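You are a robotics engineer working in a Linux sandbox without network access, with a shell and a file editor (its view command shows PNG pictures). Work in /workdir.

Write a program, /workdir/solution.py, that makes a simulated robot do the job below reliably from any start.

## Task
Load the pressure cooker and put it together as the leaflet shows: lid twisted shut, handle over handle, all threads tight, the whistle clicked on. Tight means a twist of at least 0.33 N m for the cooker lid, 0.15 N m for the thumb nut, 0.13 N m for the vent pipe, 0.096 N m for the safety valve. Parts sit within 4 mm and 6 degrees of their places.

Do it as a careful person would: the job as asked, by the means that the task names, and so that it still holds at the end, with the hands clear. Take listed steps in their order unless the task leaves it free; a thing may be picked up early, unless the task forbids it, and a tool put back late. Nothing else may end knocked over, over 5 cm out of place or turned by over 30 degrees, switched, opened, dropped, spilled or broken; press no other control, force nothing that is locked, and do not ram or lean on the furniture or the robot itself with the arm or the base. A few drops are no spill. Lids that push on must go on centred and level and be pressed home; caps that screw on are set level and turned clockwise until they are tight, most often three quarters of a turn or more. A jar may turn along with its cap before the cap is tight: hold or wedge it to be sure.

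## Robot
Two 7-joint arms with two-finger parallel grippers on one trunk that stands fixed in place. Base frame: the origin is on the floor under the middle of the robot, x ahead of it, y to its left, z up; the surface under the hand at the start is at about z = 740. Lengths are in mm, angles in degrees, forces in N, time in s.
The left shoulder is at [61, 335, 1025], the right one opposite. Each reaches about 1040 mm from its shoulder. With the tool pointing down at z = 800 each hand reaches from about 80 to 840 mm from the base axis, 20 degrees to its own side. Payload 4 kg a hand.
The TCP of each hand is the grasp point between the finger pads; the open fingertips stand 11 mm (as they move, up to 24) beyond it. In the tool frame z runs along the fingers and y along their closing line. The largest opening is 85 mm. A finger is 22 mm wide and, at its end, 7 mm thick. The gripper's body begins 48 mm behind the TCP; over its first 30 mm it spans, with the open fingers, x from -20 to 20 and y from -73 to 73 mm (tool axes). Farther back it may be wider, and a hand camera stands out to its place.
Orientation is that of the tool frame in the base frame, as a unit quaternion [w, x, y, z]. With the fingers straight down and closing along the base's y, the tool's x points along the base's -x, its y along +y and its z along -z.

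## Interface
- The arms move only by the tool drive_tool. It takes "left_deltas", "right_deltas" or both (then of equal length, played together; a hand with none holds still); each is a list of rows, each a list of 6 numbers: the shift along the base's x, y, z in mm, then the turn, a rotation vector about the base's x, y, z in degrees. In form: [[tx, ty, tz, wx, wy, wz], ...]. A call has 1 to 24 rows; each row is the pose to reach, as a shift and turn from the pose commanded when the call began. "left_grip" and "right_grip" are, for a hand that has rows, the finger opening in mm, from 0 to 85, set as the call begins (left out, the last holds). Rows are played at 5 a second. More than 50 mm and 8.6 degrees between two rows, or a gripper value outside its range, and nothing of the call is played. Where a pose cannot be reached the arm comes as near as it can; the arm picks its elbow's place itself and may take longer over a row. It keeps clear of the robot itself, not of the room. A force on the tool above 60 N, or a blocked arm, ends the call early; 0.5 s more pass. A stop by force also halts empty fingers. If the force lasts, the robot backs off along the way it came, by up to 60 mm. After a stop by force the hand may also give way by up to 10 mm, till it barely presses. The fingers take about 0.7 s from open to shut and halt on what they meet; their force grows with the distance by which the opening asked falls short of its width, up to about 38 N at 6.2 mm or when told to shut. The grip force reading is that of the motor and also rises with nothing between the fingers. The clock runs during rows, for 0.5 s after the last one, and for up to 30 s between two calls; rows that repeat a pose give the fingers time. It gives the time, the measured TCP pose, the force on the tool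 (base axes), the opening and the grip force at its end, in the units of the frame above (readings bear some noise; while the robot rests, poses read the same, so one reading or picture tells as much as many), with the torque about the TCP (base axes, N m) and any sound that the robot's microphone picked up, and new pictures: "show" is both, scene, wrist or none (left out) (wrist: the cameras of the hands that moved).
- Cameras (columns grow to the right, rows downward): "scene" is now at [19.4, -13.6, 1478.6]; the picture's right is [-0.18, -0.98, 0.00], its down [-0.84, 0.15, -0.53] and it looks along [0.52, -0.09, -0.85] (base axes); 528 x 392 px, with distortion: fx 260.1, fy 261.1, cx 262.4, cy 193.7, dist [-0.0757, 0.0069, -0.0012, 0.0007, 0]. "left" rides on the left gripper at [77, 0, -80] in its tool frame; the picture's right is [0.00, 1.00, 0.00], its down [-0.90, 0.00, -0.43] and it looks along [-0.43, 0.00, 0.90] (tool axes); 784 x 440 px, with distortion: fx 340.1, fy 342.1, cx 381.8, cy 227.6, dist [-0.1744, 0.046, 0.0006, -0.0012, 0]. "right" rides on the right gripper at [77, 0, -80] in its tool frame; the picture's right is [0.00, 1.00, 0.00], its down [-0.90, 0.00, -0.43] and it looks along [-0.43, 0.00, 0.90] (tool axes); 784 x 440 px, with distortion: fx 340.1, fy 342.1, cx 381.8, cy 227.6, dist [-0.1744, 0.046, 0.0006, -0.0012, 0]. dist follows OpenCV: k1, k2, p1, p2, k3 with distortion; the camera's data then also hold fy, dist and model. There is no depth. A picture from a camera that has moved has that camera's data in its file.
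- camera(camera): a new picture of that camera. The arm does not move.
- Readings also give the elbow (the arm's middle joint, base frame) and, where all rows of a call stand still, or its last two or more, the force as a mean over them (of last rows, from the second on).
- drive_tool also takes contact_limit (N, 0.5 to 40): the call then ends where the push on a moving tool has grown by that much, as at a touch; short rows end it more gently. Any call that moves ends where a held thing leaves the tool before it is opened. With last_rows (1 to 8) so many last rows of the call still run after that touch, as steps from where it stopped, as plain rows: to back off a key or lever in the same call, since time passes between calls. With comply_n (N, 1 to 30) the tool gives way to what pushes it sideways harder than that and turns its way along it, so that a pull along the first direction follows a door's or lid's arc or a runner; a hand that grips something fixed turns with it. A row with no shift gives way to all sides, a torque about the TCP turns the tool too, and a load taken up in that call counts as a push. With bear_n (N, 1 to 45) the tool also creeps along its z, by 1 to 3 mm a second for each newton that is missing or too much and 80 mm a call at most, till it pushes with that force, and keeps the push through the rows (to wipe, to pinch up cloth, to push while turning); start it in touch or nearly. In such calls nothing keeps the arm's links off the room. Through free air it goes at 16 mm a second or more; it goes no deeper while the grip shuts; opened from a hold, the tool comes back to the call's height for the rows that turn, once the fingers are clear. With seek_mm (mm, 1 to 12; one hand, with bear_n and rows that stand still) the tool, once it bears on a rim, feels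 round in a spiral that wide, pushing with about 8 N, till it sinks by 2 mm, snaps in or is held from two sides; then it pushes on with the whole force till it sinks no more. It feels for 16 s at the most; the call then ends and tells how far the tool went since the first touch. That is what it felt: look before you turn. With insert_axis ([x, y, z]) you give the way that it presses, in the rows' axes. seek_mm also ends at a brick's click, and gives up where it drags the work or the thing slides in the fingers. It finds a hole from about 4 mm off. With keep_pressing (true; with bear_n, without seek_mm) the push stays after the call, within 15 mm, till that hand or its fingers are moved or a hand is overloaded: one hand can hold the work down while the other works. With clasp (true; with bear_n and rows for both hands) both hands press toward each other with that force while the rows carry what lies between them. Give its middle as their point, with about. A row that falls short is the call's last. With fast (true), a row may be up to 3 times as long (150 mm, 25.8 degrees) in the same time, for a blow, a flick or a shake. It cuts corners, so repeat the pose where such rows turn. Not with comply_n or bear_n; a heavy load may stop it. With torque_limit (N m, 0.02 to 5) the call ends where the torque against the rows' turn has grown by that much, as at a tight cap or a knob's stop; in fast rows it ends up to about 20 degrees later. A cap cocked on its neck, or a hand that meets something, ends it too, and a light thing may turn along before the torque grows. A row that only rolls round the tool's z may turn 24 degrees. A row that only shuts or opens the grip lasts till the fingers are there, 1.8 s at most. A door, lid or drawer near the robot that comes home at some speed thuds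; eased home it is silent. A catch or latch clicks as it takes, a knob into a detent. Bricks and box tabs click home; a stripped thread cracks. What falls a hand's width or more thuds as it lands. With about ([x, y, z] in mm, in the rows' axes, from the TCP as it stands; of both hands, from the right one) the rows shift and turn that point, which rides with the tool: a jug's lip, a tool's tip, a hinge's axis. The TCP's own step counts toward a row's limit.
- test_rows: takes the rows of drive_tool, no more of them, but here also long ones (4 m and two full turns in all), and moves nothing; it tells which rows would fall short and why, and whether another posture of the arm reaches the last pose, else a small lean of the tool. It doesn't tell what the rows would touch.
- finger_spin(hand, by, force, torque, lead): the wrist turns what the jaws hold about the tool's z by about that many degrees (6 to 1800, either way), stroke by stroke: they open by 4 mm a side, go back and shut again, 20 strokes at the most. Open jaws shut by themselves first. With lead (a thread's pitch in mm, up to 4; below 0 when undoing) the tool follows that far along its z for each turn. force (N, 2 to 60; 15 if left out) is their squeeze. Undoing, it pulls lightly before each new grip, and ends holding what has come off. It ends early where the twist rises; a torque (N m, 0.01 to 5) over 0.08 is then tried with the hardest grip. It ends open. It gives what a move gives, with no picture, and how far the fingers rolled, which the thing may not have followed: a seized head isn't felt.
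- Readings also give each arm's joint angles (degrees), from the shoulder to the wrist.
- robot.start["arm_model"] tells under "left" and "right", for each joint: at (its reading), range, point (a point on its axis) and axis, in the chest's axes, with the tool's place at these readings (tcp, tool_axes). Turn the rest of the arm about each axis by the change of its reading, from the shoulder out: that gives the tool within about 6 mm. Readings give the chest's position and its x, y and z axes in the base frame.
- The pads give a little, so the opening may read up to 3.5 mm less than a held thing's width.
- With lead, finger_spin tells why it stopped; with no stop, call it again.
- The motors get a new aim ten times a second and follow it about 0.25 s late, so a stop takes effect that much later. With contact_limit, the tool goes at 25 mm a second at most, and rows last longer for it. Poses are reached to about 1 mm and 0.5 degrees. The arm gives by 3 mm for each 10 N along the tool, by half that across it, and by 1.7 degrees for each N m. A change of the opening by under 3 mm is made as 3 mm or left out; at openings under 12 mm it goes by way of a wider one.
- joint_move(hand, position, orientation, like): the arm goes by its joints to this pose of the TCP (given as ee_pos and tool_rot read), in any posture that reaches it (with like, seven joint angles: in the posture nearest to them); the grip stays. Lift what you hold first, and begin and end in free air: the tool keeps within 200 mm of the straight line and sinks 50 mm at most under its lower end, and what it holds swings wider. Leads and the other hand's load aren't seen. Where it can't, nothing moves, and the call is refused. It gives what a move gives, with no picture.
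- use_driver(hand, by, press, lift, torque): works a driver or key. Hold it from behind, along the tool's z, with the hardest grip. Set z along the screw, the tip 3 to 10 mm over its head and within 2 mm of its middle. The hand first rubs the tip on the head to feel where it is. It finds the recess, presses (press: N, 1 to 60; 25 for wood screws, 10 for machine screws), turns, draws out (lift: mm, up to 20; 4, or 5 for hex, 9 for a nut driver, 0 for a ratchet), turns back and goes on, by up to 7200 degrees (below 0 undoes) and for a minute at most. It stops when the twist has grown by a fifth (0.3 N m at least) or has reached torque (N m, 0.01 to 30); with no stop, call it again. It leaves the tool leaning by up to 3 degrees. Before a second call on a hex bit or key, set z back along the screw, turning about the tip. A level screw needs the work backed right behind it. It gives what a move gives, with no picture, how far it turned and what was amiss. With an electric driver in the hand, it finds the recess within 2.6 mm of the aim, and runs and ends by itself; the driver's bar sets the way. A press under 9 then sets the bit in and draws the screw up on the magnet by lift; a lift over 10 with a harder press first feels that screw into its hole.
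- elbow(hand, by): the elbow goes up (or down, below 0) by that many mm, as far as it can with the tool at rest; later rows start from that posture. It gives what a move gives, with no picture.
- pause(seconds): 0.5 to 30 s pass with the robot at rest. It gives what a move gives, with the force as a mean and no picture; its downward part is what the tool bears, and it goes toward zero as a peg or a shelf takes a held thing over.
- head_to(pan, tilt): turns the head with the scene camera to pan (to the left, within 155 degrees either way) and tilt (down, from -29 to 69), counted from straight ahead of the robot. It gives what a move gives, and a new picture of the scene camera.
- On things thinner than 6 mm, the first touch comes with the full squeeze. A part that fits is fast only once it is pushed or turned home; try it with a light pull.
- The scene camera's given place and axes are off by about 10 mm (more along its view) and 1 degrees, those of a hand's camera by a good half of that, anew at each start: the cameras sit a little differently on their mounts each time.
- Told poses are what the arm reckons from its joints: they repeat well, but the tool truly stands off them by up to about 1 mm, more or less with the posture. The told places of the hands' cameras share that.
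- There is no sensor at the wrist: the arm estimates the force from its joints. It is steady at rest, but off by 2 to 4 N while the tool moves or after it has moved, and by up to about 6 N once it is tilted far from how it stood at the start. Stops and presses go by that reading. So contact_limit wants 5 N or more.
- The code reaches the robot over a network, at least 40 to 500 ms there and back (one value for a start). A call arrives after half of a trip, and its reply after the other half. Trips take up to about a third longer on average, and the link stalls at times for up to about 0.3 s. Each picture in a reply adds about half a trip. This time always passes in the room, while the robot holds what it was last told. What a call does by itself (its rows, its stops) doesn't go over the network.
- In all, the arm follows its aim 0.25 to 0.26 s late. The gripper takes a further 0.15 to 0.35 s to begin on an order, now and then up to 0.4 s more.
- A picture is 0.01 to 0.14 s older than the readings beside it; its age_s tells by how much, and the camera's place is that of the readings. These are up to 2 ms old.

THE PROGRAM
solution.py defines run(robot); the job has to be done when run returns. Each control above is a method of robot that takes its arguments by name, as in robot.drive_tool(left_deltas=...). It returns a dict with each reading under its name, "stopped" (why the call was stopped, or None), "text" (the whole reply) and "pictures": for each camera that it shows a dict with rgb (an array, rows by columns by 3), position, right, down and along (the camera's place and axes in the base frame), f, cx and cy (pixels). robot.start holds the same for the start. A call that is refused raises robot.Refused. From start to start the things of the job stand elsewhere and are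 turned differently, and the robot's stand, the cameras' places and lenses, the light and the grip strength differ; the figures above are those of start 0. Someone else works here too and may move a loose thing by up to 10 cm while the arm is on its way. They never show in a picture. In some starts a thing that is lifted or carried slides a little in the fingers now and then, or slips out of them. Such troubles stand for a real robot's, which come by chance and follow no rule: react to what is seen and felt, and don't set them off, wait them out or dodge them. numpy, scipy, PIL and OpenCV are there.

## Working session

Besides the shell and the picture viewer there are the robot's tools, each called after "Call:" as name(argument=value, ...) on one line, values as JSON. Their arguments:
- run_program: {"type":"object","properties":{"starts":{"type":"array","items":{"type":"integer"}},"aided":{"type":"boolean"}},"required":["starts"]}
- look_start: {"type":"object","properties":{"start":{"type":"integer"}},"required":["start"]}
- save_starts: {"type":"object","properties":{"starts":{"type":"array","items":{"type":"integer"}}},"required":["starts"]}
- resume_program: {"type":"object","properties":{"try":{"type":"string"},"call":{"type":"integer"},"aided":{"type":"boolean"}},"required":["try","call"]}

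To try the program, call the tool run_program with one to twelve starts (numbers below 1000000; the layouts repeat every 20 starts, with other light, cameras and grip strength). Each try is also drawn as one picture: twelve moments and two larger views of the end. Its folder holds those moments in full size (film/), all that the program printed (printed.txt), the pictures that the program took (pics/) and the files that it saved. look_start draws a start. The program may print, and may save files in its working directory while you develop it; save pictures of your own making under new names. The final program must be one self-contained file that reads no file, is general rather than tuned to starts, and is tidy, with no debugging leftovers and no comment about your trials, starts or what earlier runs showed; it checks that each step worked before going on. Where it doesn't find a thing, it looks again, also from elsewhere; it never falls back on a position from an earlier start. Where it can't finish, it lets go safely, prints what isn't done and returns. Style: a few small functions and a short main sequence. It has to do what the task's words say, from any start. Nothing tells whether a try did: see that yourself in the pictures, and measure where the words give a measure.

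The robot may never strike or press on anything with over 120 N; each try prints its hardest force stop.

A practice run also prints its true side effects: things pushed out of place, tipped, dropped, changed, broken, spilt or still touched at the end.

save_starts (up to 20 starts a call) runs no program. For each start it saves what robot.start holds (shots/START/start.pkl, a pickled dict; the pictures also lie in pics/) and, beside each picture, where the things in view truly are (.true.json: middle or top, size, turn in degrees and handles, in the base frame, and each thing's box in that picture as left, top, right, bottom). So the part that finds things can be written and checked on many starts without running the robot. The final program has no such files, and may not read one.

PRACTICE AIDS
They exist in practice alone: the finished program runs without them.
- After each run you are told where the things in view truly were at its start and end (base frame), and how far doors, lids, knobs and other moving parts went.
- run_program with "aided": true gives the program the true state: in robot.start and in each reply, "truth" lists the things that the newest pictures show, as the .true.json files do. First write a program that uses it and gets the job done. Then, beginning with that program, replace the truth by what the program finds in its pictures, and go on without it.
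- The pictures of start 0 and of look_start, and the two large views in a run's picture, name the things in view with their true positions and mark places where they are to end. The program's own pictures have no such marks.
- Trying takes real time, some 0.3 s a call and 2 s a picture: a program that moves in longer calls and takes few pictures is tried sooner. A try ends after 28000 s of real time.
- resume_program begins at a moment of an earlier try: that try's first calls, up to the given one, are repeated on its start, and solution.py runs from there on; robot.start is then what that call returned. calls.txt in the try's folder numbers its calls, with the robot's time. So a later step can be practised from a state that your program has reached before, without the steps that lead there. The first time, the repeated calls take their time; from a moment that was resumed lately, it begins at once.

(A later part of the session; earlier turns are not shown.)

```bash
cd /workdir/dev && cat p7_job.py
```

```text
# ---------------------------------------------------------------- the steps

def track(views, pot):
    T, met = refine(views, pot.shape, pot.pose, (5, 5, .02, .02, .02, 1), reaches=(10, 5, 3, 2))
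    if met < .4:
        raise Trouble('the pot is not where it was')
    pot.pose = T


def carry(arm, seat, facing=None):
    """The hand's pose that has the held part at seat; a round part is turned so that the hand has this yaw."""
    return (seat if facing is None else level(seat, facing=facing + yaw(arm.held))) @ inv(arm.held)


def align(arm, place, *shifts):
    """Looks at the pot from each shift of the hand's pose place(), fixing both it and the held part."""
    views = []
    for shift in shifts:
        goal = place()
        views.append(arm.look(arm.within_reach(pose(*level(goal)[:3, :3] @ shift) @ goal)))
        track(views, arm.pot)


def inspect(arm, part, seat):
    """Checks that the part sits at seat on the pot, and gives where it does."""
    pot, spread = arm.pot, part.shape.loose if 20 < part.shape.size < 88 else FLAT
    for aside in (0, -.6, .6):
        view = close_look(arm, pot, aside)
        track([view], pot)
        best, score = view.search(part.shape, pot.pose @ seat, 6)
        T, met = max((refine([view], part.shape, start, spread) for start in (best, pot.pose @ seat)), key=lambda fit: fit[1])
        found, seen = inv(pot.pose) @ T, met > .4 and (score > .45 or part.shape.size > 20)
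        if seen and apart(found, seat) < 4 and abs((found - seat)[2, 3]) < 5 and norm(lean(found)) < 6:
            return found
    part.pose = T if seen else None
    raise Trouble(f'the {part.name} does not sit right')


def load(arm, pan, height, tilt, short, slide):
    """Lowers a pan into the pot, leaning the hand so that its body clears the wall.

    The low edge of its foot dips in short of its place, and slides over before it is set down.
    """
    def seat():
        return level(pot.pose @ pot.stack, TABLE + height, facing)

    def leaning(angle):
        return seat() @ pose(0, 51) @ pose(rx=-angle) @ pose(0, -51)

    pot, facing = arm.pot, arm.easy_yaw(arm.pot.pose)
    align(arm, lambda: carry(arm, level(seat(), 880), facing), (40, 30, 30), (0, 0, 0))
    hand, inward = inv(arm.held @ pose(rz=-yaw(arm.held))), seat()[:2, 1]
    above = pose(*-short * inward, 8) @ leaning(tilt) @ hand
    arm.go(level(seat(), 900 - hand[2, 3]) @ hand, step=20, contact_limit=8)
    arm.go(above, step=10, swing=3, contact_limit=8)
    arm.settle(above)
    arm.go(pose(z=-4.5) @ arm.aim, pose(*slide * inward, -5) @ arm.aim, step=1.5)
    arm.lower(6, force=5)
    arm.grip(13)
    if pan.shape is DAL:
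        for k in (.33, .67, 1):
            rim = apply(leaning(tilt * (1 - k)), [0, -56, 42])
            arm.move(pose(*rim, rz=facing) @ pose(rx=-tilt - k * 12) @ pose(0, 6, 16), step=4, swing=2, contact_limit=8)
    arm.move(arm.aim @ pose(z=30), step=15)
    arm.move(level(seat(), 960), step=30)
    pot.stack = pose(*.7 * inspect(arm, pan, pose(z=height))[:2, 3])


def lay(arm, part, height):
    """Lays the cover or the gasket down level."""
    def place(z=880):
        return carry(arm, level(pot.pose @ offset, z), facing)

    pot, facing = arm.pot, arm.easy_yaw(arm.pot.pose)
    offset = pot.stack if part.shape is COVER else np.eye(4)
    align(arm, place, (35, 30 + arm.held[1, 3] / 2, 35))
    arm.look(place())
    arm.settle(place(TABLE + height + 10))
    arm.lower(14, force=5)
    arm.grip(part.width + 10)
    arm.rise(80)
    if part.shape is GASKET:
        pot.shape = SEALED_POT
    inspect(arm, part, pose(z=height))


def set_lid(arm, lid):
    """Sets the lid on, turned back from the pot's handle so that its lugs pass the flange."""
    pot, seat = arm.pot, pose(z=.8, rz=LID_OPEN) @ LID_SEAT
    view = arm.look(pose(z=25) @ carry(arm, pot.pose @ seat))
    T, met = refine([view], HANDLE_END, pot.pose, (5, 5, .02, .02, .02, .02))
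    log('  handle check', (T - pot.pose)[:3, 3], met)
    if met < .4 or apart(T, pot.pose) > 4:
        raise Trouble('the pot is not where it was')
    arm.settle(pose(z=17) @ carry(arm, pot.pose @ seat))
    arm.lower(22, step=2.5)
    if (arm.pose @ arm.held - pot.pose @ seat)[2, 3] > 3:
        raise Trouble('the lid does not go down')
    arm.grip(lid.opening)
    arm.rise(50)
    pot.pose, pot.shape = pot.pose @ pose(rz=LID_OPEN), SHUT_POT


def pot_heading(arm):
    """Finds the lid, and gives the heading of the pot's own handle under it."""
    views = [locate(arm, arm.pot), close_look(arm, arm.pot, .6)]
    T = arm.pot.pose @ pose(rz=best_turn(views, HANDLE_END, arm.pot.pose, range(-55, 21)))
    T, met = refine(views, HANDLE_END, T, (.02, .02, .02, .02, .02, 3))
    log('  heading met', met)
    return yaw(T)


def take_lid(arm, grip):
    goal = arm.pot.pose @ LID_SEAT @ grip
    arm.travel(pose(z=40) @ goal, grip=43)
    arm.go(goal, step=5, contact_limit=8)
    arm.grip(0)


def turn_lid(arm, angle):
    """Turns the lid clockwise by its bracket, bearing down on it."""
    pot, grip = arm.pot, pose(79, 0, 44, rz=180)
    take_lid(arm, grip)
    arm.drive([pot.pose @ pose(rz=-a) @ LID_SEAT @ grip for a in np.r_[0, 0, np.linspace(0, angle, 16)]], bear_n=22)
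    pot.pose = level(arm.pose @ inv(grip), TABLE)
    log('  torque', arm.torque[2] + np.cross((arm.pose - pot.pose)[:3, 3], arm.force)[2] / 1000)
    arm.grip(43)
    arm.rise(60)


def reseat_lid(arm, lid):
    take_lid(arm, pose(z=1) @ lid.grips[0])
    arm.rise(12)
    arm.lower(17)
    arm.grip(43)
    arm.rise(50)


def shut_lid(arm, lid):
    """Twists until the pot turns along; pressed onto the table, it takes well over the lid's tight twist to do so.

    A lid that runs past the pot's handle has caught late: it is turned back and seated anew.
    """
    after = pot_heading(arm)
    for _ in range(5):
        before = after
        turn_lid(arm, max(0, wrap(yaw(arm.pot.pose) - before)) + 6)
        after = pot_heading(arm)
        offset = wrap(yaw(arm.pot.pose) - after)
        log('shut', before, after, yaw(arm.pot.pose), [(t['name'], t['yaw']) for t in arm.robot.truth if 'cooker' in t['name']])
        if offset < -3.5:
            turn_lid(arm, offset - LID_OPEN)
            reseat_lid(arm, lid)
            after = pot_heading(arm)
        elif offset < 4 and wrap(before - after) > 2.5:
            return
    raise Failure('the lid is not shut tight')


MISSES = [(0, 0), *((s * x, s * y) for x, y in ((.9, 0), (.5, .8), (-.5, .8), (1.8, 0), (1.4, .9), (-1.4, .9), (0, 1.7), (2.6, 0))
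                    for s in (1, -1))]


def slip_on(arm, seat, top, depth):
    """Lowers the held part onto a stud whose top stands so high over seat, and feels round until it sinks by depth.

    The camera cannot tell whether a small part has slid up or down in the fingers, so that is felt on the stud first.
    """
    def place():
        return carry(arm, pot.pose @ seat, None if arm.part.shape is HANDLE else yaw(pot.pose) + side_on(arm, pot.pose))

    def touch(x, y):
        arm.settle(pose(z=top + 4.5) @ place() @ pose(x, y))
        arm.lower(top + 7.5, step=1.5)
        log('  slip', (x, y), 'gap %.1f' % (arm.pose - place())[2, 3], arm.force, (inv(place()) @ arm.pose)[:3, 3])
        return (arm.pose - place())[2, 3]

    pot, slid = arm.pot, 0
    if arm.part.shape is HANDLE:
        align(arm, place, (apply(inv(place()) @ pot.pose, [70, 0, 0])[0] + 35, 55, 70))
        arm.look(pose(z=top + 6) @ place())
    else:
        align(arm, place, (0, 0, top + 30), (0, 0, top + 5))
        slid = touch(0, 4.5) - top
        arm.rise(3)
    if abs(slid) > 1.3:
        arm.held, slid = pose(z=-slid) @ arm.held, 0
        arm.look()
    for miss in MISSES:
        if touch(*miss) < top + slid - depth:
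            return
        arm.rise(3)
    raise Trouble(f'the {arm.part.name} does not go onto its stud')


def mount_handle(arm, handle):
    """Sets the handle on its studs; if it lies too aslant in the hand for that, it is first laid flat at the free place."""
    def strain(place):
        hand = place @ inv(arm.held)
        return abs(wrap(yaw(hand) - arm.easy_yaw(hand))) + 20 * max(0, arm.overreach(hand) + 5)

    if norm(lean(arm.held)) > 2.5 and arm.overreach(pose(z=28) @ carry(arm, arm.pot.pose @ HANDLE_SEAT)) > -3:
        put_down(arm, min((level(arm.free, TRAY, a) @ pose(-12) for a in range(0, 360, 20)), key=strain))
        fetch(arm, handle)
    slip_on(arm, HANDLE_SEAT, 23, 18)
    arm.grip(42)
    arm.rise(50)
    arm.pot.shape = HANDLED_POT
    inspect(arm, handle, HANDLE_SEAT)


def drop_washer(arm, washer, seat):
    slip_on(arm, seat, 13.3, 3)
    arm.grip(33)
    arm.rise(40)
    inspect(arm, washer, seat)


def screw(arm, part, seat, torque):
    """Runs the part down its thread with a light grip, then tightens it with a hard one; if it binds early, it is undone.

    After each spin the hand is set back to the height that the part has come down to.
    """
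    def spin(by, force, torque):
        reply = arm.read(arm.robot.finger_spin(hand=arm.name, by=by, force=force, torque=torque, lead=PITCH if by > 0 else -PITCH))
        log('  spin', by, force, torque, reply['fingers rolled'], (reply['stopped'] or '')[-30:], fmt(arm.pose), arm.joints[[2, 6]])
        if 'nothing' in (reply['stopped'] or ''):
            raise Trouble(f'the {part.name} has come off')
        turns.append(float(reply['fingers rolled']) / 360)
        if by > 0:
            arm.move(level(arm.pose, max(low, high - PITCH * sum(turns))))
        return 'torque' in (reply['stopped'] or '')

    top, depth, thread = (10.3, 2.1, 4.7) if part.shape is NUT else (10.2, 3.5, 2.2)
    slip_on(arm, seat, top, depth)
    arm.part, turns, high, low = None, [], arm.pose[2, 3], carry(arm, arm.pot.pose @ seat)[2, 3]
    tight = any(spin(1800, 10, .06) and any(spin(12, 60, torque) for _ in range(3)) for _ in range(8))
    log('  screwed', tight, 'turns %.1f' % sum(turns))
    if not tight or sum(turns) < thread:
        for _ in range(4):
            spin(-1800, 30, 1)
            if arm.width < part.width + 3:
                arm.part = part
                raise Trouble(f'the {part.name} did not run down its thread')
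        raise Failure(f'the {part.name} is stuck on its thread')
    arm.grip(38)
    arm.park()


def press(arm, force):
    """Pushes down step by step until a snap is heard or the force is reached."""
    for _ in range(force // 2):
        if 'snap' not in arm.heard and arm.force[2] < force:
            arm.move(pose(z=-2) @ arm.aim)
            log('  press', fmt(arm.pose), arm.force)


def click_on(arm, whistle):
    """Pushes the whistle on; if that takes more than the grip bears, it is pressed home under the shut fingertips."""
    seat = LID_SEAT @ pose(z=57.3)
    arm.heard = ''
    slip_on(arm, seat, 17.8, 8)
    press(arm, 16)
    arm.grip(38)
    arm.rise(40)
    if 'snap' not in arm.heard:
        arm.grip(0)
        arm.lower(40)
        press(arm, 48)
        arm.rise(40)
    inspect(arm, whistle, seat)
    if 'snap' not in arm.heard:
        raise Failure('the whistle has not clicked')


def withdraw(arm):
    """Backs off, and puts back what the hand still holds."""
    arm.rise(40)
    if arm.part:
        put_down(arm, arm.part.pose)


def find_pot(arm, part):
    """Finds the pot anew; a lid that has fallen onto it is first taken back."""
    if part.shape is LID and part.pose is not None and part.pose[2, 3] > TRAY + 50:
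        fetch(arm, part)
        put_down(arm, part.home)
    locate(arm, arm.pot)


def fit(arm, part, step, *details):
    """Picks the part and does its step. After trouble it tries anew, if need be with the other arm."""
    for attempt in range(8):
        try:
            arm.other.park()
            if attempt:
                withdraw(arm)
                arm.park()
            if attempt or step is set_lid:
                find_pot(arm, part)
            fetch(arm, part)
            step(arm, part, *details)
            arm.things.remove(part)
            return
        except Trouble as trouble:
            print(trouble)
            part.looks = [part.upright, *FALLEN[part.upright]] if part.upright in FALLEN else []
            arm = arm.other if isinstance(trouble, Elsewhere) else arm
    raise Failure(f'the {part.name} could not be put in place')


CALIBRATION = (-100, 320, 0, 0), (-90, 210, .35, -15), (-30, 200, -.3, 10), (30, 300, 0, -20), (90, 210, .3, 0), (100, 320, -.4, 10)


def get_bearings(arm):
    """Finds the pot with the head's camera and calibrates the hand's camera on it."""
    for tilt in (55, 48, 62):
        view = View(arm.robot.head_to(pan=0, tilt=tilt)['pictures']['scene'], np.eye(4))
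        T = view.search(POT, pose(500, 0, TABLE), 300)[0]
        top = T @ pose(z=125)
        views = [arm.look(arm.vantage(top, distance, arm.easy_yaw(top) + arm.side * turn, aside, pitch), grip=85)
                 for turn, distance, aside, pitch in CALIBRATION]
        mount, T, met = calibrate(views, T)
        if met > .4:
            arm.mount, arm.tint, arm.pot.pose = mount, steel_tint(views, T), level(T, TABLE)
            return
        arm.park()
    raise Trouble('the pot is not to be seen')


def bring_near(left, right):
    """Drags the empty pot by its rim until each hand can reach its places over the lid."""
    pot = left.pot
    for _ in range(4):
        goal = pot.pose
        for arm, place in 2 * ((left, pose(116, -12, 225)), (right, pose(z=255))):
            goal = arm.within_reach(goal @ place) @ inv(place)
        if apart(goal, pot.pose) < 8:
            return
        way = heading((inv(pot.pose) @ goal)[:3, 3])
        pot.grips = [pose(rz=way) @ pose(81, 0, 141.5, rz=a) for a in (-90, 90)]
        try:
            pick(left, pot)
            left.move(pose(*(goal - pot.pose)[:2, 3]) @ left.aim, step=6)
            pot.pose = level(left.pose @ left.held, TABLE)
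        except Trouble as trouble:
            print(trouble)
        left.grip(pot.opening)
        left.rise(50)
        locate(left, pot)
    raise Trouble('the pot is out of reach')


def run(robot):
    pot = Part('pot', POT, 30, 12, [], TABLE)
    pot.stack = np.eye(4)
    trivet = Part('trivet', TRIVET, 20, 3.6, around(90, -53.5, 30, 45))
    dal = Part('dal pan', DAL, 20, 4.3, around(15, -53.5, 54))
    rice = Part('rice pan', RICE, 20, 4.3, around(15, -53.5, 54))
    cover = Part('cover', COVER, 40, 21.6, around(15, 0, 36))
    gasket = Part('gasket', GASKET, 24, 8.8, around(90, -82.6, 24, 45), 752)
    lid = Part('lid', LID, 44, 29, [pose(z=52, rz=225)])
    handle = Part('handle', HANDLE, 45, 28.1, [pose(12, 0, 25.5, rz=a) for a in (0, 180)], 752)
    nuts = [Part('thumb nut', NUT, 38, 24, around(15, 0, 26.3)) for _ in range(2)]
    washers = [Part('washer', WASHER, 38, 23.8, around(180, 0, 19, 90), 752) for _ in range(2)]
    valve = Part('safety valve', VALVE, 36, 21, around(60, 0, 26.3))
    vent = Part('vent pipe', VENT, 36, 21, around(60, 0, 26.3))
    whistle = Part('whistle', WHISTLE, 38, 26, around(15, 0, 31))
    lefts, rights = [cover, lid, *washers, *nuts, valve, handle], [dal, gasket, rice, trivet, whistle, vent]
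    things = lefts + rights
    left, right = Arm(robot, 'left', pot, things), Arm(robot, 'right', pot, things)
    left.other, right.other = right, left
    try:
        left.park()
        right.park()
        get_bearings(left)
        find_tray(left, lefts)
        bring_near(left, right)
        left.park()
        get_bearings(right)
        find_tray(right, rights)
        fit(right, trivet, load, 4, 22, 2.5, 2.2)
        fit(right, dal, load, 16, 14, 2.5, 3.6)
        fit(right, rice, load, 54, 2, .9, 0)
        fit(left, cover, lay, 92)
        fit(right, gasket, lay, 125)
        fit(left, lid, set_lid)
        shut_lid(left, lid)
        left.free, right.free = level(lid.home, TRAY, 110), level(trivet.home, TRAY, -110)
        fit(left, handle, mount_handle)
        fit(left, nuts[0], screw, LID_SEAT @ pose(54, 0, 43), .22)
        fit(left, nuts[1], screw, LID_SEAT @ pose(104, 0, 43), .22)
        fit(left, washers[0], drop_washer, LID_SEAT @ pose(0, 0, 39))
        fit(left, washers[1], drop_washer, LID_SEAT @ pose(*BOSS, 28.5))
        fit(left, valve, screw, LID_SEAT @ pose(*BOSS, 31.5), .14)
        fit(right, vent, screw, LID_SEAT @ pose(0, 0, 42), .19)
        fit(right, whistle, click_on)
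    except (Failure, robot.Refused) as failure:
        print(f'Stopped, as {failure}. Not done:', ', '.join(thing.name for thing in things))
    for arm in left, right:
        for leave in withdraw, Arm.park:
            with suppress(Failure, robot.Refused):
                leave(arm)
```

```bash
cd /workdir/dev && cat p1_geo.py p2_shapes.py p3_vis.py p4_cal.py
```

```text
"""Loads a pressure cooker and puts it together with two arms and their hand cameras.

Poses are 4x4 matrices in the base frame (mm, degrees). A part's frame lies in the middle of its
bottom. A hand's frame lies at its TCP, with z up when the fingers point down, y along the closing
line and the camera on the -x side.
"""
from contextlib import suppress

import cv2
import numpy as np
from numpy.linalg import inv, norm
from scipy.ndimage import gaussian_filter1d
from scipy.spatial.transform import Rotation

TABLE, TRAY, TRAVEL = 740., 744., 990.
REACH, WRIST, FINGERTIP = 726., 309.5, 23.5
CAMERA = np.array([-77., 0., 80.])
FLIP = np.diag([-1., 1., -1.])


class Failure(Exception):
    """The job cannot go on."""


class Trouble(Failure):
    """A step went wrong, but may be tried again."""


class Elsewhere(Trouble):
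    """A part is out of this arm's sight or reach."""


# ---------------------------------------------------------------- geometry

def pose(x=0., y=0., z=0., rx=0., ry=0., rz=0.):
    T = np.eye(4)
    T[:3, :3], T[:3, 3] = cv2.Rodrigues(np.radians([rx, ry, rz]))[0], (x, y, z)
    return T


def apply(T, points):
    return np.asarray(points, float) @ T[:3, :3].T + T[:3, 3]


def rotvec(R):
    return Rotation.from_matrix(R).as_rotvec(degrees=True)


def heading(v):
    return np.degrees(np.arctan2(v[1], v[0]))


def wrap(angle, period=360.):
    return (angle + period / 2) % period - period / 2


def lean(T):
    """The turn about a level axis that takes the vertical to T's z."""
    axis = np.cross([0, 0, 1], T[:3, 2])
    return axis / (norm(axis) + 1e-12) * np.degrees(np.arccos(np.clip(T[2, 2], -1, 1)))


def yaw(T):
    return heading(pose(0, 0, 0, *-lean(T))[:3, :3] @ T[:3, 0])


def level(T, z=None, facing=None):
    """T set upright, at another height or heading if these are given."""
    return pose(T[0, 3], T[1, 3], T[2, 3] if z is None else z, rz=yaw(T) if facing is None else facing)


def apart(A, B):
    return norm(A[:2, 3] - B[:2, 3])


# ---------------------------------------------------------------- what the parts look like
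# An edge is a row of point, tangent and the side from which it shows (zero: from any side).

def ring(r, z, side=0, at=(0, 0)):
    a = np.linspace(0, 2 * np.pi, int(14 + r), endpoint=False)
    c, s, o = np.cos(a), np.sin(a), 0 * a
    return np.c_[r * c + at[0], r * s + at[1], o + z, -s, c, o, side * c, side * s, o]


def outline(corners, z, side=0, gap=4.):
    """The edges along a chain of corners that runs counter-clockwise."""
    rows = []
    for a, b in zip(np.array(corners[:-1], float), np.array(corners[1:], float)):
        n = max(3, int(norm(b - a) / gap))
        tx, ty = (b - a) / norm(b - a)
        rows += [[*(a + (b - a) * (i + .5) / n), z, tx, ty, 0, side * ty, -side * tx, 0] for i in range(n)]
    return np.array(rows)


def bar(x0, x1, half, z, side=0):
    return outline([(x0, -half), (x1, -half), (x1, half), (x0, half), (x0, -half)], z, side)


def hexagon(z, side=0):
    return outline([11.5 * np.array([np.cos(a), np.sin(a)]) for a in np.radians(range(0, 361, 60))], z, side)


def moved(T, edges):
    return np.c_[apply(T, edges[:, :3]), edges[:, 3:6] @ T[:3, :3].T, edges[:, 6:] @ T[:3, :3].T]


class Shape:
    """Edges, thin bright rims, and patches (colour, points that have it, points that have not).

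    A shape that is not round repeats after period degrees and has a round core to be found by first.
    sway tells by about how many degrees it may lie tilted about its x and its y; in_hand is its look between the fingers.
    For a part that has fallen over, tips holds the height of its waist before each quarter turn that stands it up.
    """

    def __init__(self, edges, *patches, rims=(), period=0, core=None, sway=(3, 3), in_hand=None, tips=()):
        self.edges, self.patches, self.period, self.core = np.vstack([*rims, *edges]), patches, period, core or self
        self.in_hand, self.tips = in_hand or self, tips
        self.is_rim = np.arange(len(self.edges)) < sum(map(len, rims))
        r, angle = norm(self.edges[:, :2], axis=1), heading(self.edges.T)
        self.size, self.top = r.max(), self.edges[:, 2].max()
        self.sway = sway if self.size > 20 else (.1, .1)
        self.loose = 5, 5, 5, *self.sway, 5
        pieces = [r < 92, r > 92] if r.min() < 76 else [abs(wrap(angle - a)) < 13 for a in range(0, 360, 20)]
        self.hulls = [np.r_[p, p * [1, 1, 0]] for p in (self.edges[piece, :3] for piece in pieces) if len(p)]


RED, YELLOW, DARK, PALE, GREY = range(5)
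SKIRT = [ring(89.3, 18.9, -1), ring(75, 18.8), ring(57.1, 27.6)]
BOSS = (-34.4, 35.9)
DOME, BRACKET = [*SKIRT, ring(14, 38.8), ring(12.2, 28.8, 0, BOSS)], bar(42, 128, 11.7, 30.9)
LID_SEAT, LID_OPEN, PITCH = pose(z=116.7), 46., 1.25
HANDLE_SEAT = LID_SEAT @ pose(104, 0, 31.1)
SPOKES = [moved(pose(rz=a), outline([(50, 4), (4, 4), (4, 50)], 5)) for a in (0, 90, 180, 270)]
GRIP_BAR = [bar(-64, 88.3, 14.05, 13, -1), bar(-64, 88.3, 14.05, 0, 1)]
HOLES = [(DARK, ring(1, 13, 0, (x, 0)), ring(7, 13, 0, (x, 0))) for x in (0, -50)]
POT_HANDLE = np.vstack([outline([(98, -13), (195, -13), (195, 13), (98, 13)], z, side) for z, side in ((98, -1), (87, 1))])
POT_DARK = DARK, bar(105, 185, 6, 95), outline([(105, -24), (205, -24), (205, 24), (105, 24)], 95)
POT_RIM = [ring(87.2, 125.2, -1), ring(75, 130)]
SEALED_RIM = [ring(86.8, 131, -1), ring(78.6, 131), ring(75, 130)]

TRAY_RIM = Shape([bar(-158.5, 158.5, 148.5, 12)])
POT = Shape([*POT_RIM, POT_HANDLE], POT_DARK, period=360, core=Shape(POT_RIM))
HANDLE_END = Shape([POT_HANDLE[POT_HANDLE[:, 0] > 140]],
                   (DARK, bar(168, 188, 7, 95), outline([(160, -24), (206, -24), (206, 24), (160, 24)], 95)))
SEALED_POT = Shape([*SEALED_RIM, POT_HANDLE], POT_DARK, period=360, core=Shape(SEALED_RIM))
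TRIVET = Shape(SPOKES, rims=[ring(53.7, 17)], period=90, core=Shape([ring(53.7, 17)]),
               in_hand=Shape([*SPOKES, ring(54.7, 16.3, -1), ring(52.6, 18.5, 1), ring(54.8, 2, 1)]))
PAN = Shape([ring(55.8, 42.2, -1), ring(54.3, 43.8, 1), ring(55.1, 5.5, 1)])
DAL = Shape([], (YELLOW, ring(35, 26), ring(64, 42)), rims=[ring(54.7, 43.3)], in_hand=PAN)
RICE = Shape([], (PALE, ring(35, 26), ring(64, 42)), (GREY, ring(35, 26), ring(64, 42)), rims=[ring(54.7, 43)], in_hand=PAN)
COVER = Shape([ring(55.4, 7.3), ring(10.7, 25)], (PALE, ring(40, 7), ring(64, 7)))
GASKET = Shape([ring(86.5, 6, -1), ring(86.5, .5, 1), ring(78.5, 6, 1), ring(78.5, .5, -1)],
               (DARK, ring(82.6, 4), np.r_[ring(72, 4), ring(94, 4)]))
LID = Shape([*DOME, BRACKET], period=360, core=Shape(SKIRT))
SHUT_RIM = Shape([moved(LID_SEAT, edges) for edges in SKIRT])
SHUT_POT = Shape([moved(LID_SEAT, edges) for edges in (*DOME, BRACKET)], period=360, core=SHUT_RIM)
HANDLED_POT = Shape([*(moved(LID_SEAT, edges) for edges in DOME), *(moved(HANDLE_SEAT, edges) for edges in GRIP_BAR)],
                    period=360, core=SHUT_RIM)
HANDLE = Shape([*GRIP_BAR, ring(3.4, 13), ring(3.4, 13, 0, (-50, 0))], *HOLES, period=360,
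               core=Shape([ring(3.4, 13)], HOLES[0]), sway=(.3, 3))
NUT_FACE = (YELLOW, ring(8, 12), ring(18, 6)), (DARK, ring(1, 13), ring(8, 12))
NUT = Shape([ring(11.8, 13.2, -1), ring(11.8, 4, 1), ring(3, 13.2)], *NUT_FACE)
WASHER = Shape([ring(12, 2.9, -1), ring(12, 1.2, 1), ring(4.35, 2.9, 1)], (RED, ring(8, 2.9), np.r_[ring(16, 2), ring(1, 2)]))
VALVE_CAP = RED, np.r_[ring(1, 15.5), ring(5, 15.5)], ring(12, 12)
VALVE_BODY = YELLOW, ring(9, 11), ring(17, 6)
VALVE = Shape([hexagon(12.6, -1), hexagon(.6, 1), ring(7.7, 16, -1)], VALVE_CAP, VALVE_BODY, period=60,
              core=Shape([ring(7.7, 16)], VALVE_CAP, VALVE_BODY))
VENT_BODY = GREY, np.r_[ring(7, 12), ring(2, 30)], ring(18, 4)
VENT = Shape([hexagon(12.8), hexagon(0, 1), ring(3.7, 32.4)], VENT_BODY, period=60,
             core=Shape([ring(10.4, 12.8), ring(3.7, 32.4)], VENT_BODY))
WHISTLE = Shape([ring(10.5, 32, -1), ring(13, 1.5, 1), ring(11.6, 23.5, 1)], (DARK, np.r_[ring(2, 33), ring(8, 33)], ring(19, 28)))
ON_POT = {COVER: 92, GASKET: 125, LID: 117}

# Small parts that have fallen over. On its side, a part has its top toward x and its frame under its waist.
WAIST = 8.5


def on_side(drums, *patches):
    """A part made of drums (radius, from, to), with the streaks of light along them; the first drum bears it."""
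    height, edges = drums[0][0], []
    for r, start, end in drums:
        edges += [ring(r - .5, z, 1) for z in (start, end) if r > 5]
        for z in np.arange(start + 2, end - 1, 1.5 if r < 5 else 3.5):
            edges.append(ring(r, z, 1)[::3])
            edges[-1][:, 3:6] = 0, 0, 1
    core = Shape([ring(.1, height)], (patches[0][0], ring(4, 2 * height), ring(28, height)))
    return Shape([moved(pose(-WAIST, 0, height, ry=90), rows) for rows in edges], *patches,
                 period=360, core=core, sway=(.1, .1), tips=(height,))


VALVE_FOOT = YELLOW, ring(8, 16), ring(19, 10)
FALLEN = {
    NUT: [on_side([(11.8, 4, 13.2), (6.5, 0, 4)], (YELLOW, np.r_[bar(-3, 3, 9, 18), bar(-7, -6, 4, 15)], bar(-13, 9, 15, 12))),
          Shape([ring(11.8, 9.2, -1), ring(11.8, 0, 1), ring(6.5, 13.2), ring(3.5, 13.2)], *NUT_FACE, tips=(4.7, 11.8))],
    VALVE: [on_side([(10.5, .6, 12.6), (7.7, 12.6, 16)], (YELLOW, bar(-6, 2, 8, 16), bar(-13, 12, 15, 10)),
                    (RED, bar(5.5, 6.5, 4, 16), bar(-6, 2, 5, 20))),
            Shape([hexagon(16, -1), hexagon(3.4, 1), ring(4.5, 16)], VALVE_FOOT, period=60,
                  core=Shape([ring(4.5, 16)], VALVE_FOOT), tips=(7.5, 10.5))],
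    VENT: [on_side([(10.5, 0, 12.8), (3.7, 15, 32.4)], (GREY, bar(-6, 2, 5, 20), bar(-16, 30, 17, 10)),
                   *((GREY, bar(9, 21, 1, 13), outline([(10, y), (28, y)], 10)) for y in (-8, 8)))],
    WHISTLE: [on_side([(13, 0, 23.5), (10.5, 23.5, 32)], (GREY, bar(-5, 11, 5, 25), bar(-17, 33, 20, 13)),
                      (DARK, bar(17, 23, 8, 17), bar(10, 30, 15, 17))),
              Shape([ring(13, 34), ring(4.7, 34)], (PALE, ring(9, 34), np.r_[ring(1, 34), ring(18, 34)]), tips=(25.5, 13))]}

# ---------------------------------------------------------------- seeing

FLAT = 5, 5, .02, .02, .02, 5


class View:
    """A picture from a hand's camera; mount corrects the told place of the camera, and tint its colours."""

    def __init__(self, picture, mount, tint=1.):
        self.lens, self.told = picture, np.eye(4)
        self.told[:3, :3] = Rotation.from_matrix(np.c_[picture['right'], picture['down'], picture['along']]).as_matrix()
        self.told[:3, 3] = picture['position']
        self.pose = self.told @ mount
        rgb = cv2.GaussianBlur((picture['rgb'] / tint).astype(np.float32), (0, 0), .7) + 4
        self.image = np.sqrt(rgb / 255)
        self.free = np.zeros(rgb.shape[:2], np.uint8)
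        self.free[6:-6, 6:-6] = 1
        (r, g, b), top, low = cv2.split(rgb), rgb.max(2), rgb.min(2)
        self.colours = np.array([np.clip((r - np.maximum(g, b)) / top, .2, .5) / .25,
                                 np.clip((np.minimum(r, g) - b) / top, .05, .4) / .25,
                                 -np.log(top) / .5, np.log(low) / .4, -np.clip((top - low) / top, .05, .3) / .1])
        gx, gy = (cv2.Sobel(self.image, -1, *d, scale=1 / 8) for d in ((1, 0), (0, 1)))
        self.grain = np.dstack([(gx * gx - gy * gy).sum(2), (2 * gx * gy).sum(2)])
        self.grain /= (gx * gx + gy * gy).sum(2)[..., None] + .012 ** 2

    def local(self, points):
        return (points - self.pose[:3, 3]) @ self.pose[:3, :3]

    def pixels(self, local):
        depth = np.maximum(local[..., 2], 20)
        x, y = local[..., 0] / depth, local[..., 1] / depth
        k1, k2, p1, p2, k3 = map(float, self.lens['dist'])
        r = np.minimum(x * x + y * y, 3)
        g = 1 + r * (k1 + r * (k2 + r * k3))
        return np.stack([self.lens['f'] * (x * g + 2 * p1 * x * y + p2 * (r + 2 * x * x)) + self.lens['cx'],
                         self.lens['fy'] * (y * g + p1 * (r + 2 * y * y) + 2 * p2 * x * y) + self.lens['cy']], -1)

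    def project(self, points):
        return self.pixels(self.local(points))

    def scale(self, T):
        return self.lens['f'] / norm(self.local(T[:3, 3]))

    def index(self, uv):
        rows, columns = self.free.shape
        return (uv[..., 1] + .5).clip(0, rows - 1).astype(int), (uv[..., 0] + .5).clip(0, columns - 1).astype(int)

    def hide(self, points, margin=3):
        """Marks what lies behind these points' hull as hidden."""
        hull = cv2.convexHull(self.project(points).round().astype(np.int32))
        cv2.fillConvexPoly(self.free, hull, 0)
        cv2.polylines(self.free, [hull], True, 0, 2 * margin)

    def hide_shape(self, shape, T, margin=3):
        for hull in shape.hulls:
            self.hide(apply(T, hull), margin)

    def hide_fingers(self, hand, width):
        half = width / 2
        tip = 15 * (half / 42.5) ** 2.3 - 23
        for s in (-1, 1):
            self.hide(apply(hand, [(x, s * y, z) for x in (-11, 11) for y in (half, half + 8) for z in (tip, tip + 40)]))
            self.hide(apply(hand, [(x, s * y, z) for x in (-19, 19)
                                   for y, z in ((half, tip + 38), (half + 27, tip + 38), (10, 55), (75, 55))]))

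    def match(self, shape, T, shifts, blur=1.):
        """How well the shape fits at T, shifted by each of the shifts: 0 to 1."""
        shifts = (shifts @ self.pose[:3, :3]).astype(np.float32)[:, None]

        def sample(rows, most):
            rows = moved(T, rows[::1 + len(rows) // most])
            local = self.local(rows[:, :3]).astype(np.float32) + shifts
            at = self.index(self.pixels(local))
            shows = self.free[at] * (-(local * (rows[:, 6:] @ self.pose[:3, :3])).sum(2) >= 0)
            return rows, local, at, shows / np.maximum(shows.sum(1, keepdims=True), .3 * len(rows))

        if getattr(self, 'blur', None) != blur:
            self.blur, self.blurred = blur, cv2.GaussianBlur(self.grain, (0, 0), blur) * np.hypot(1, blur / 1.4)
        rows, local, at, weight = sample(shape.edges, 90)
        t = rows[:, 3:6] @ self.pose[:3, :3]
        u, v = (t[:, i] - t[:, 2] * local[..., i] / local[..., 2] for i in (0, 1))
        grain = self.blurred[at]
        score = (weight * (grain[..., 0] * (v * v - u * u) - grain[..., 1] * 2 * u * v) / (u * u + v * v + 1e-6)).sum(1)
        score = .2 + .8 * score.clip(0, 1)
        for colour, inside, outside in shape.patches:
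            (*_, a, wa), (*_, b, wb) = sample(inside, 24), sample(outside, 24)
            seen = wa.sum(1) * wb.sum(1)
            contrast = (self.colours[colour][a] * wa).sum(1) * wb.sum(1) - (self.colours[colour][b] * wb).sum(1) * wa.sum(1)
            score = score * (.3 + .7 * seen * np.tanh(1.5 * contrast.clip(0)))
        return score

    def search(self, shape, T, radius):
        """The best place of the shape within radius of T, in T's plane, and its score."""
        scale = self.scale(T)
        step = max(np.clip(shape.size / 25, 1.2, 2.5), 1.6 / scale)
        blur = max(1., .6 * step * scale)
        grid = np.mgrid[-radius:radius + .1:step, -radius:radius + .1:step].reshape(2, -1).T
        shifts = grid[norm(grid, axis=1) <= radius] @ T[:3, :2].T
        scores = np.concatenate([self.match(shape.core, T, part, blur) for part in np.array_split(shifts, 1 + len(shifts) // 5000)])
        turns = wrap(np.arange(0, shape.period or 1, np.degrees(1.5 * step / shape.size)), shape.period or 360)
        shifts = shifts[np.argsort(-scores)[:min(len(shifts) // 6 + 1, 1000)]]
        scores = np.array([self.match(shape, T @ pose(rz=a), shifts, blur) for a in turns])
        i, j = np.unravel_index(scores.argmax(), scores.shape)
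        return pose(*shifts[j]) @ T @ pose(rz=turns[i]), scores[i, j]

    def trace(self, shape, T, reach):
        """For the edge points that show: the points, the pixels of the picture's edges near them, normals, weights."""
        edges, rows = shape.edges, moved(T, shape.edges)
        uv = self.project(rows[:, :3])
        keep = (self.free[self.index(uv)] > 0) & (((self.pose[:3, 3] - rows[:, :3]) * rows[:, 6:]).sum(1) >= 0)
        if not keep.any():
            return edges[keep, :3], uv[keep], uv[keep], np.zeros(0)
        rows, uv = rows[keep], uv[keep]
        along = self.project(rows[:, :3] + .1 * rows[:, 3:6]) - uv
        along /= norm(along, axis=1, keepdims=True)
        normal = along[:, ::-1] * [1, -1]
        d = np.arange(-reach - 4, reach + 4.01, .5)
        line = uv[:, None] + d[:, None] * normal[:, None]
        profile = sum(cv2.remap(self.image, (line + k * along[:, None]).astype(np.float32), None, cv2.INTER_CUBIC)
                      for k in (-1.5, 0, 1.5)) / 3
        slope = norm(profile[:, 2:] - profile[:, :-2], axis=2)
        sigma = 1.6 * np.hypot(1, self.scale(T))
        ridge = -3 * sigma * gaussian_filter1d(profile[:, 1:-1].min(2), sigma, order=2)
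        slope = np.where(shape.is_rim[keep, None], ridge, slope)
        before, here, after, d = slope[:, 6:-8], slope[:, 7:-7], slope[:, 8:-6], d[8:-8]
        peaks = here * (here >= before) * (here >= after) * np.exp(-.7 * (d / reach) ** 2)
        best = np.arange(len(uv)), peaks.argmax(1)
        fine = (before - after)[best] / np.minimum((before - 2 * here + after)[best], -1e-6)
        offset = d[best[1]] + .25 * fine.clip(-1, 1)
        return edges[keep, :3], uv + offset[:, None] * normal, normal, (peaks[best] / .03 - .25).clip(0, 1)

    def misses(self, T, points, uv, normal, weight):
        return ((self.project(apply(T, points)) - uv) * normal).sum(1)

    def met(self, shape, T):
        """The share of the shape's edge points that lie on edges of the picture."""
        trace = self.trace(shape, T, 3)
        good = (trace[3] > .2) & (abs(self.misses(T, *trace)) < 1 + .25 * self.scale(T))
        return good.sum() / max(len(good), .25 * len(shape.edges))


def best_turn(views, shape, T, angles):
    """The angle about T's z at which the shape fits the views best."""
    return max(angles, key=lambda a: sum(view.match(shape, T @ pose(rz=a), np.zeros((1, 3)), 1.5)[0] for view in views))


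def solve(errors, weight, x, spread, scale):
    """One robust least squares step: makes errors(x) small while x stays within about spread of zero."""
    e, step = errors(x), 0 * x
    J = np.array([errors(x + .01 * unit) - errors(x - .01 * unit) for unit in np.eye(len(x))]).T / .02
    for _ in range(8):
        w = weight / (1 + ((e + J @ step) / scale) ** 2)
        step = -np.linalg.solve(J.T @ (w[:, None] * J) + np.diag(spread ** -2.), J.T @ (w * e) + x / spread ** 2)
    return x + step


def refine(views, shape, T, spread=FLAT, pivot=None, reaches=(6, 3, 2), seen=None):
    """Fits the shape's edges to the views, from T on; gives the pose and the worst view's share of edges met.

    spread tells how far it may shift along and turn about the axes of pivot (T itself, if none);
    seen holds the pose that each view suggests by itself.
    """
    pivot = T if pivot is None else pivot
    offset, x = inv(pivot) @ T, np.zeros(6)
    for reach in reaches:
        traces = [view.trace(shape, T, reach) for view, T in zip(views, seen or [pivot @ pose(*x) @ offset] * len(views))]
        seen = None
        weight = np.concatenate([trace[3] for trace in traces])

        def errors(x):
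            T = pivot @ pose(*x) @ offset
            return np.concatenate([view.misses(T, *trace) for view, trace in zip(views, traces)])

        x = solve(errors, weight, x, np.array(spread, float), reach / 4)
    T = pivot @ pose(*x) @ offset
    return T, min(view.met(shape, T) for view in views)



def refit(view, shape, hand, held):
    """Measures anew how a part lies in the hand; it may have slid and turned between the pads."""
    pads, T = hand @ pose(z=-18), hand @ held
    if shape.size > 20:
        spread = 2, .3, 1.5, shape.sway[0] / 3, 3, 2
        slides = np.mgrid[-4:5, 0:1, -9:2].reshape(3, -1).T @ hand[:3, :3].T
        turned = [pads @ pose(rx=a, ry=b) @ inv(pads) @ T for a in np.arange(-3, 3.1, .5) * shape.sway[0] for b in range(-9, 10, 3)]
        scores = np.array([view.match(shape, start, slides, 2.5) for start in turned])
        i, j = np.unravel_index(scores.argmax(), scores.shape)
        far = pose(*slides[j]) @ turned[i]
    else:
        spread, far = (2, .2, .05, .05, .1, 2), view.search(shape, T, 10)[0]
    fits = [refine([view], shape, start, spread, pads, reaches)
            for start, reaches in ((T, (5, 3, 2)), (T, (16, 8, 4, 2)), (far, (8, 4, 2)))]
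    T, met = max(fits, key=lambda fit: fit[1] + .08 * (fit is fits[0]))
    return inv(hand) @ T if met > .4 else held


def calibrate(views, T):
    """Finds how the camera truly sits on its hand from views of the pot, which stands near T.

    Gives the mount, the pot's pose and the worst view's share of edges that were met.
    """
    def errors(x):
        for view in views:
            view.pose = view.told @ pose(*x[:6])
        return np.concatenate([view.misses(T @ pose(*x[6:]), *trace) for view, trace in zip(views, traces)])

    x, spread = np.zeros(12), np.array([6, 6, 10, .7, .7, .7, 30, 30, .3, .1, .1, 10])
    for reach in (50, 10, 6, 3, 2):
        if reach > 10:
            found = [max((view.search(POT.core, T @ pose(z=z), reach) for z in range(-24, 25, 6)), key=lambda f: f[1])[0]
                     for view in views]
            traces = [view.trace(POT.core, place, 4) for view, place in zip(views, found)]
        else:
            traces = [view.trace(POT, T @ pose(*x[6:]), reach) for view in views]
        x = solve(errors, np.concatenate([trace[3] for trace in traces]), x, spread, reach / 4)
        errors(x)
        if reach > 10:
            T, x[6:] = level(T @ pose(*x[6:]), TABLE), 0
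            T = T @ pose(rz=best_turn(views, HANDLE_END, T, np.arange(-30, 30, .7)))
    T = T @ pose(*x[6:])
    return pose(*x[:6]), level(T), min(view.met(POT, T) for view in views)


def steel_tint(views, T):
    """The colour cast of the views, told by the steel of the pot at T."""
    points = apply(T, np.r_[ring(81, 126), ring(74, 115), ring(74, 100)][:, :3])
    colours = np.vstack([view.lens['rgb'][view.index(view.project(points))] for view in views]) + 1.
    colours = colours[colours.max(1) <= max(245, np.median(colours.max(1)))]
    return np.median(colours / colours.mean(1, keepdims=True), 0)
```

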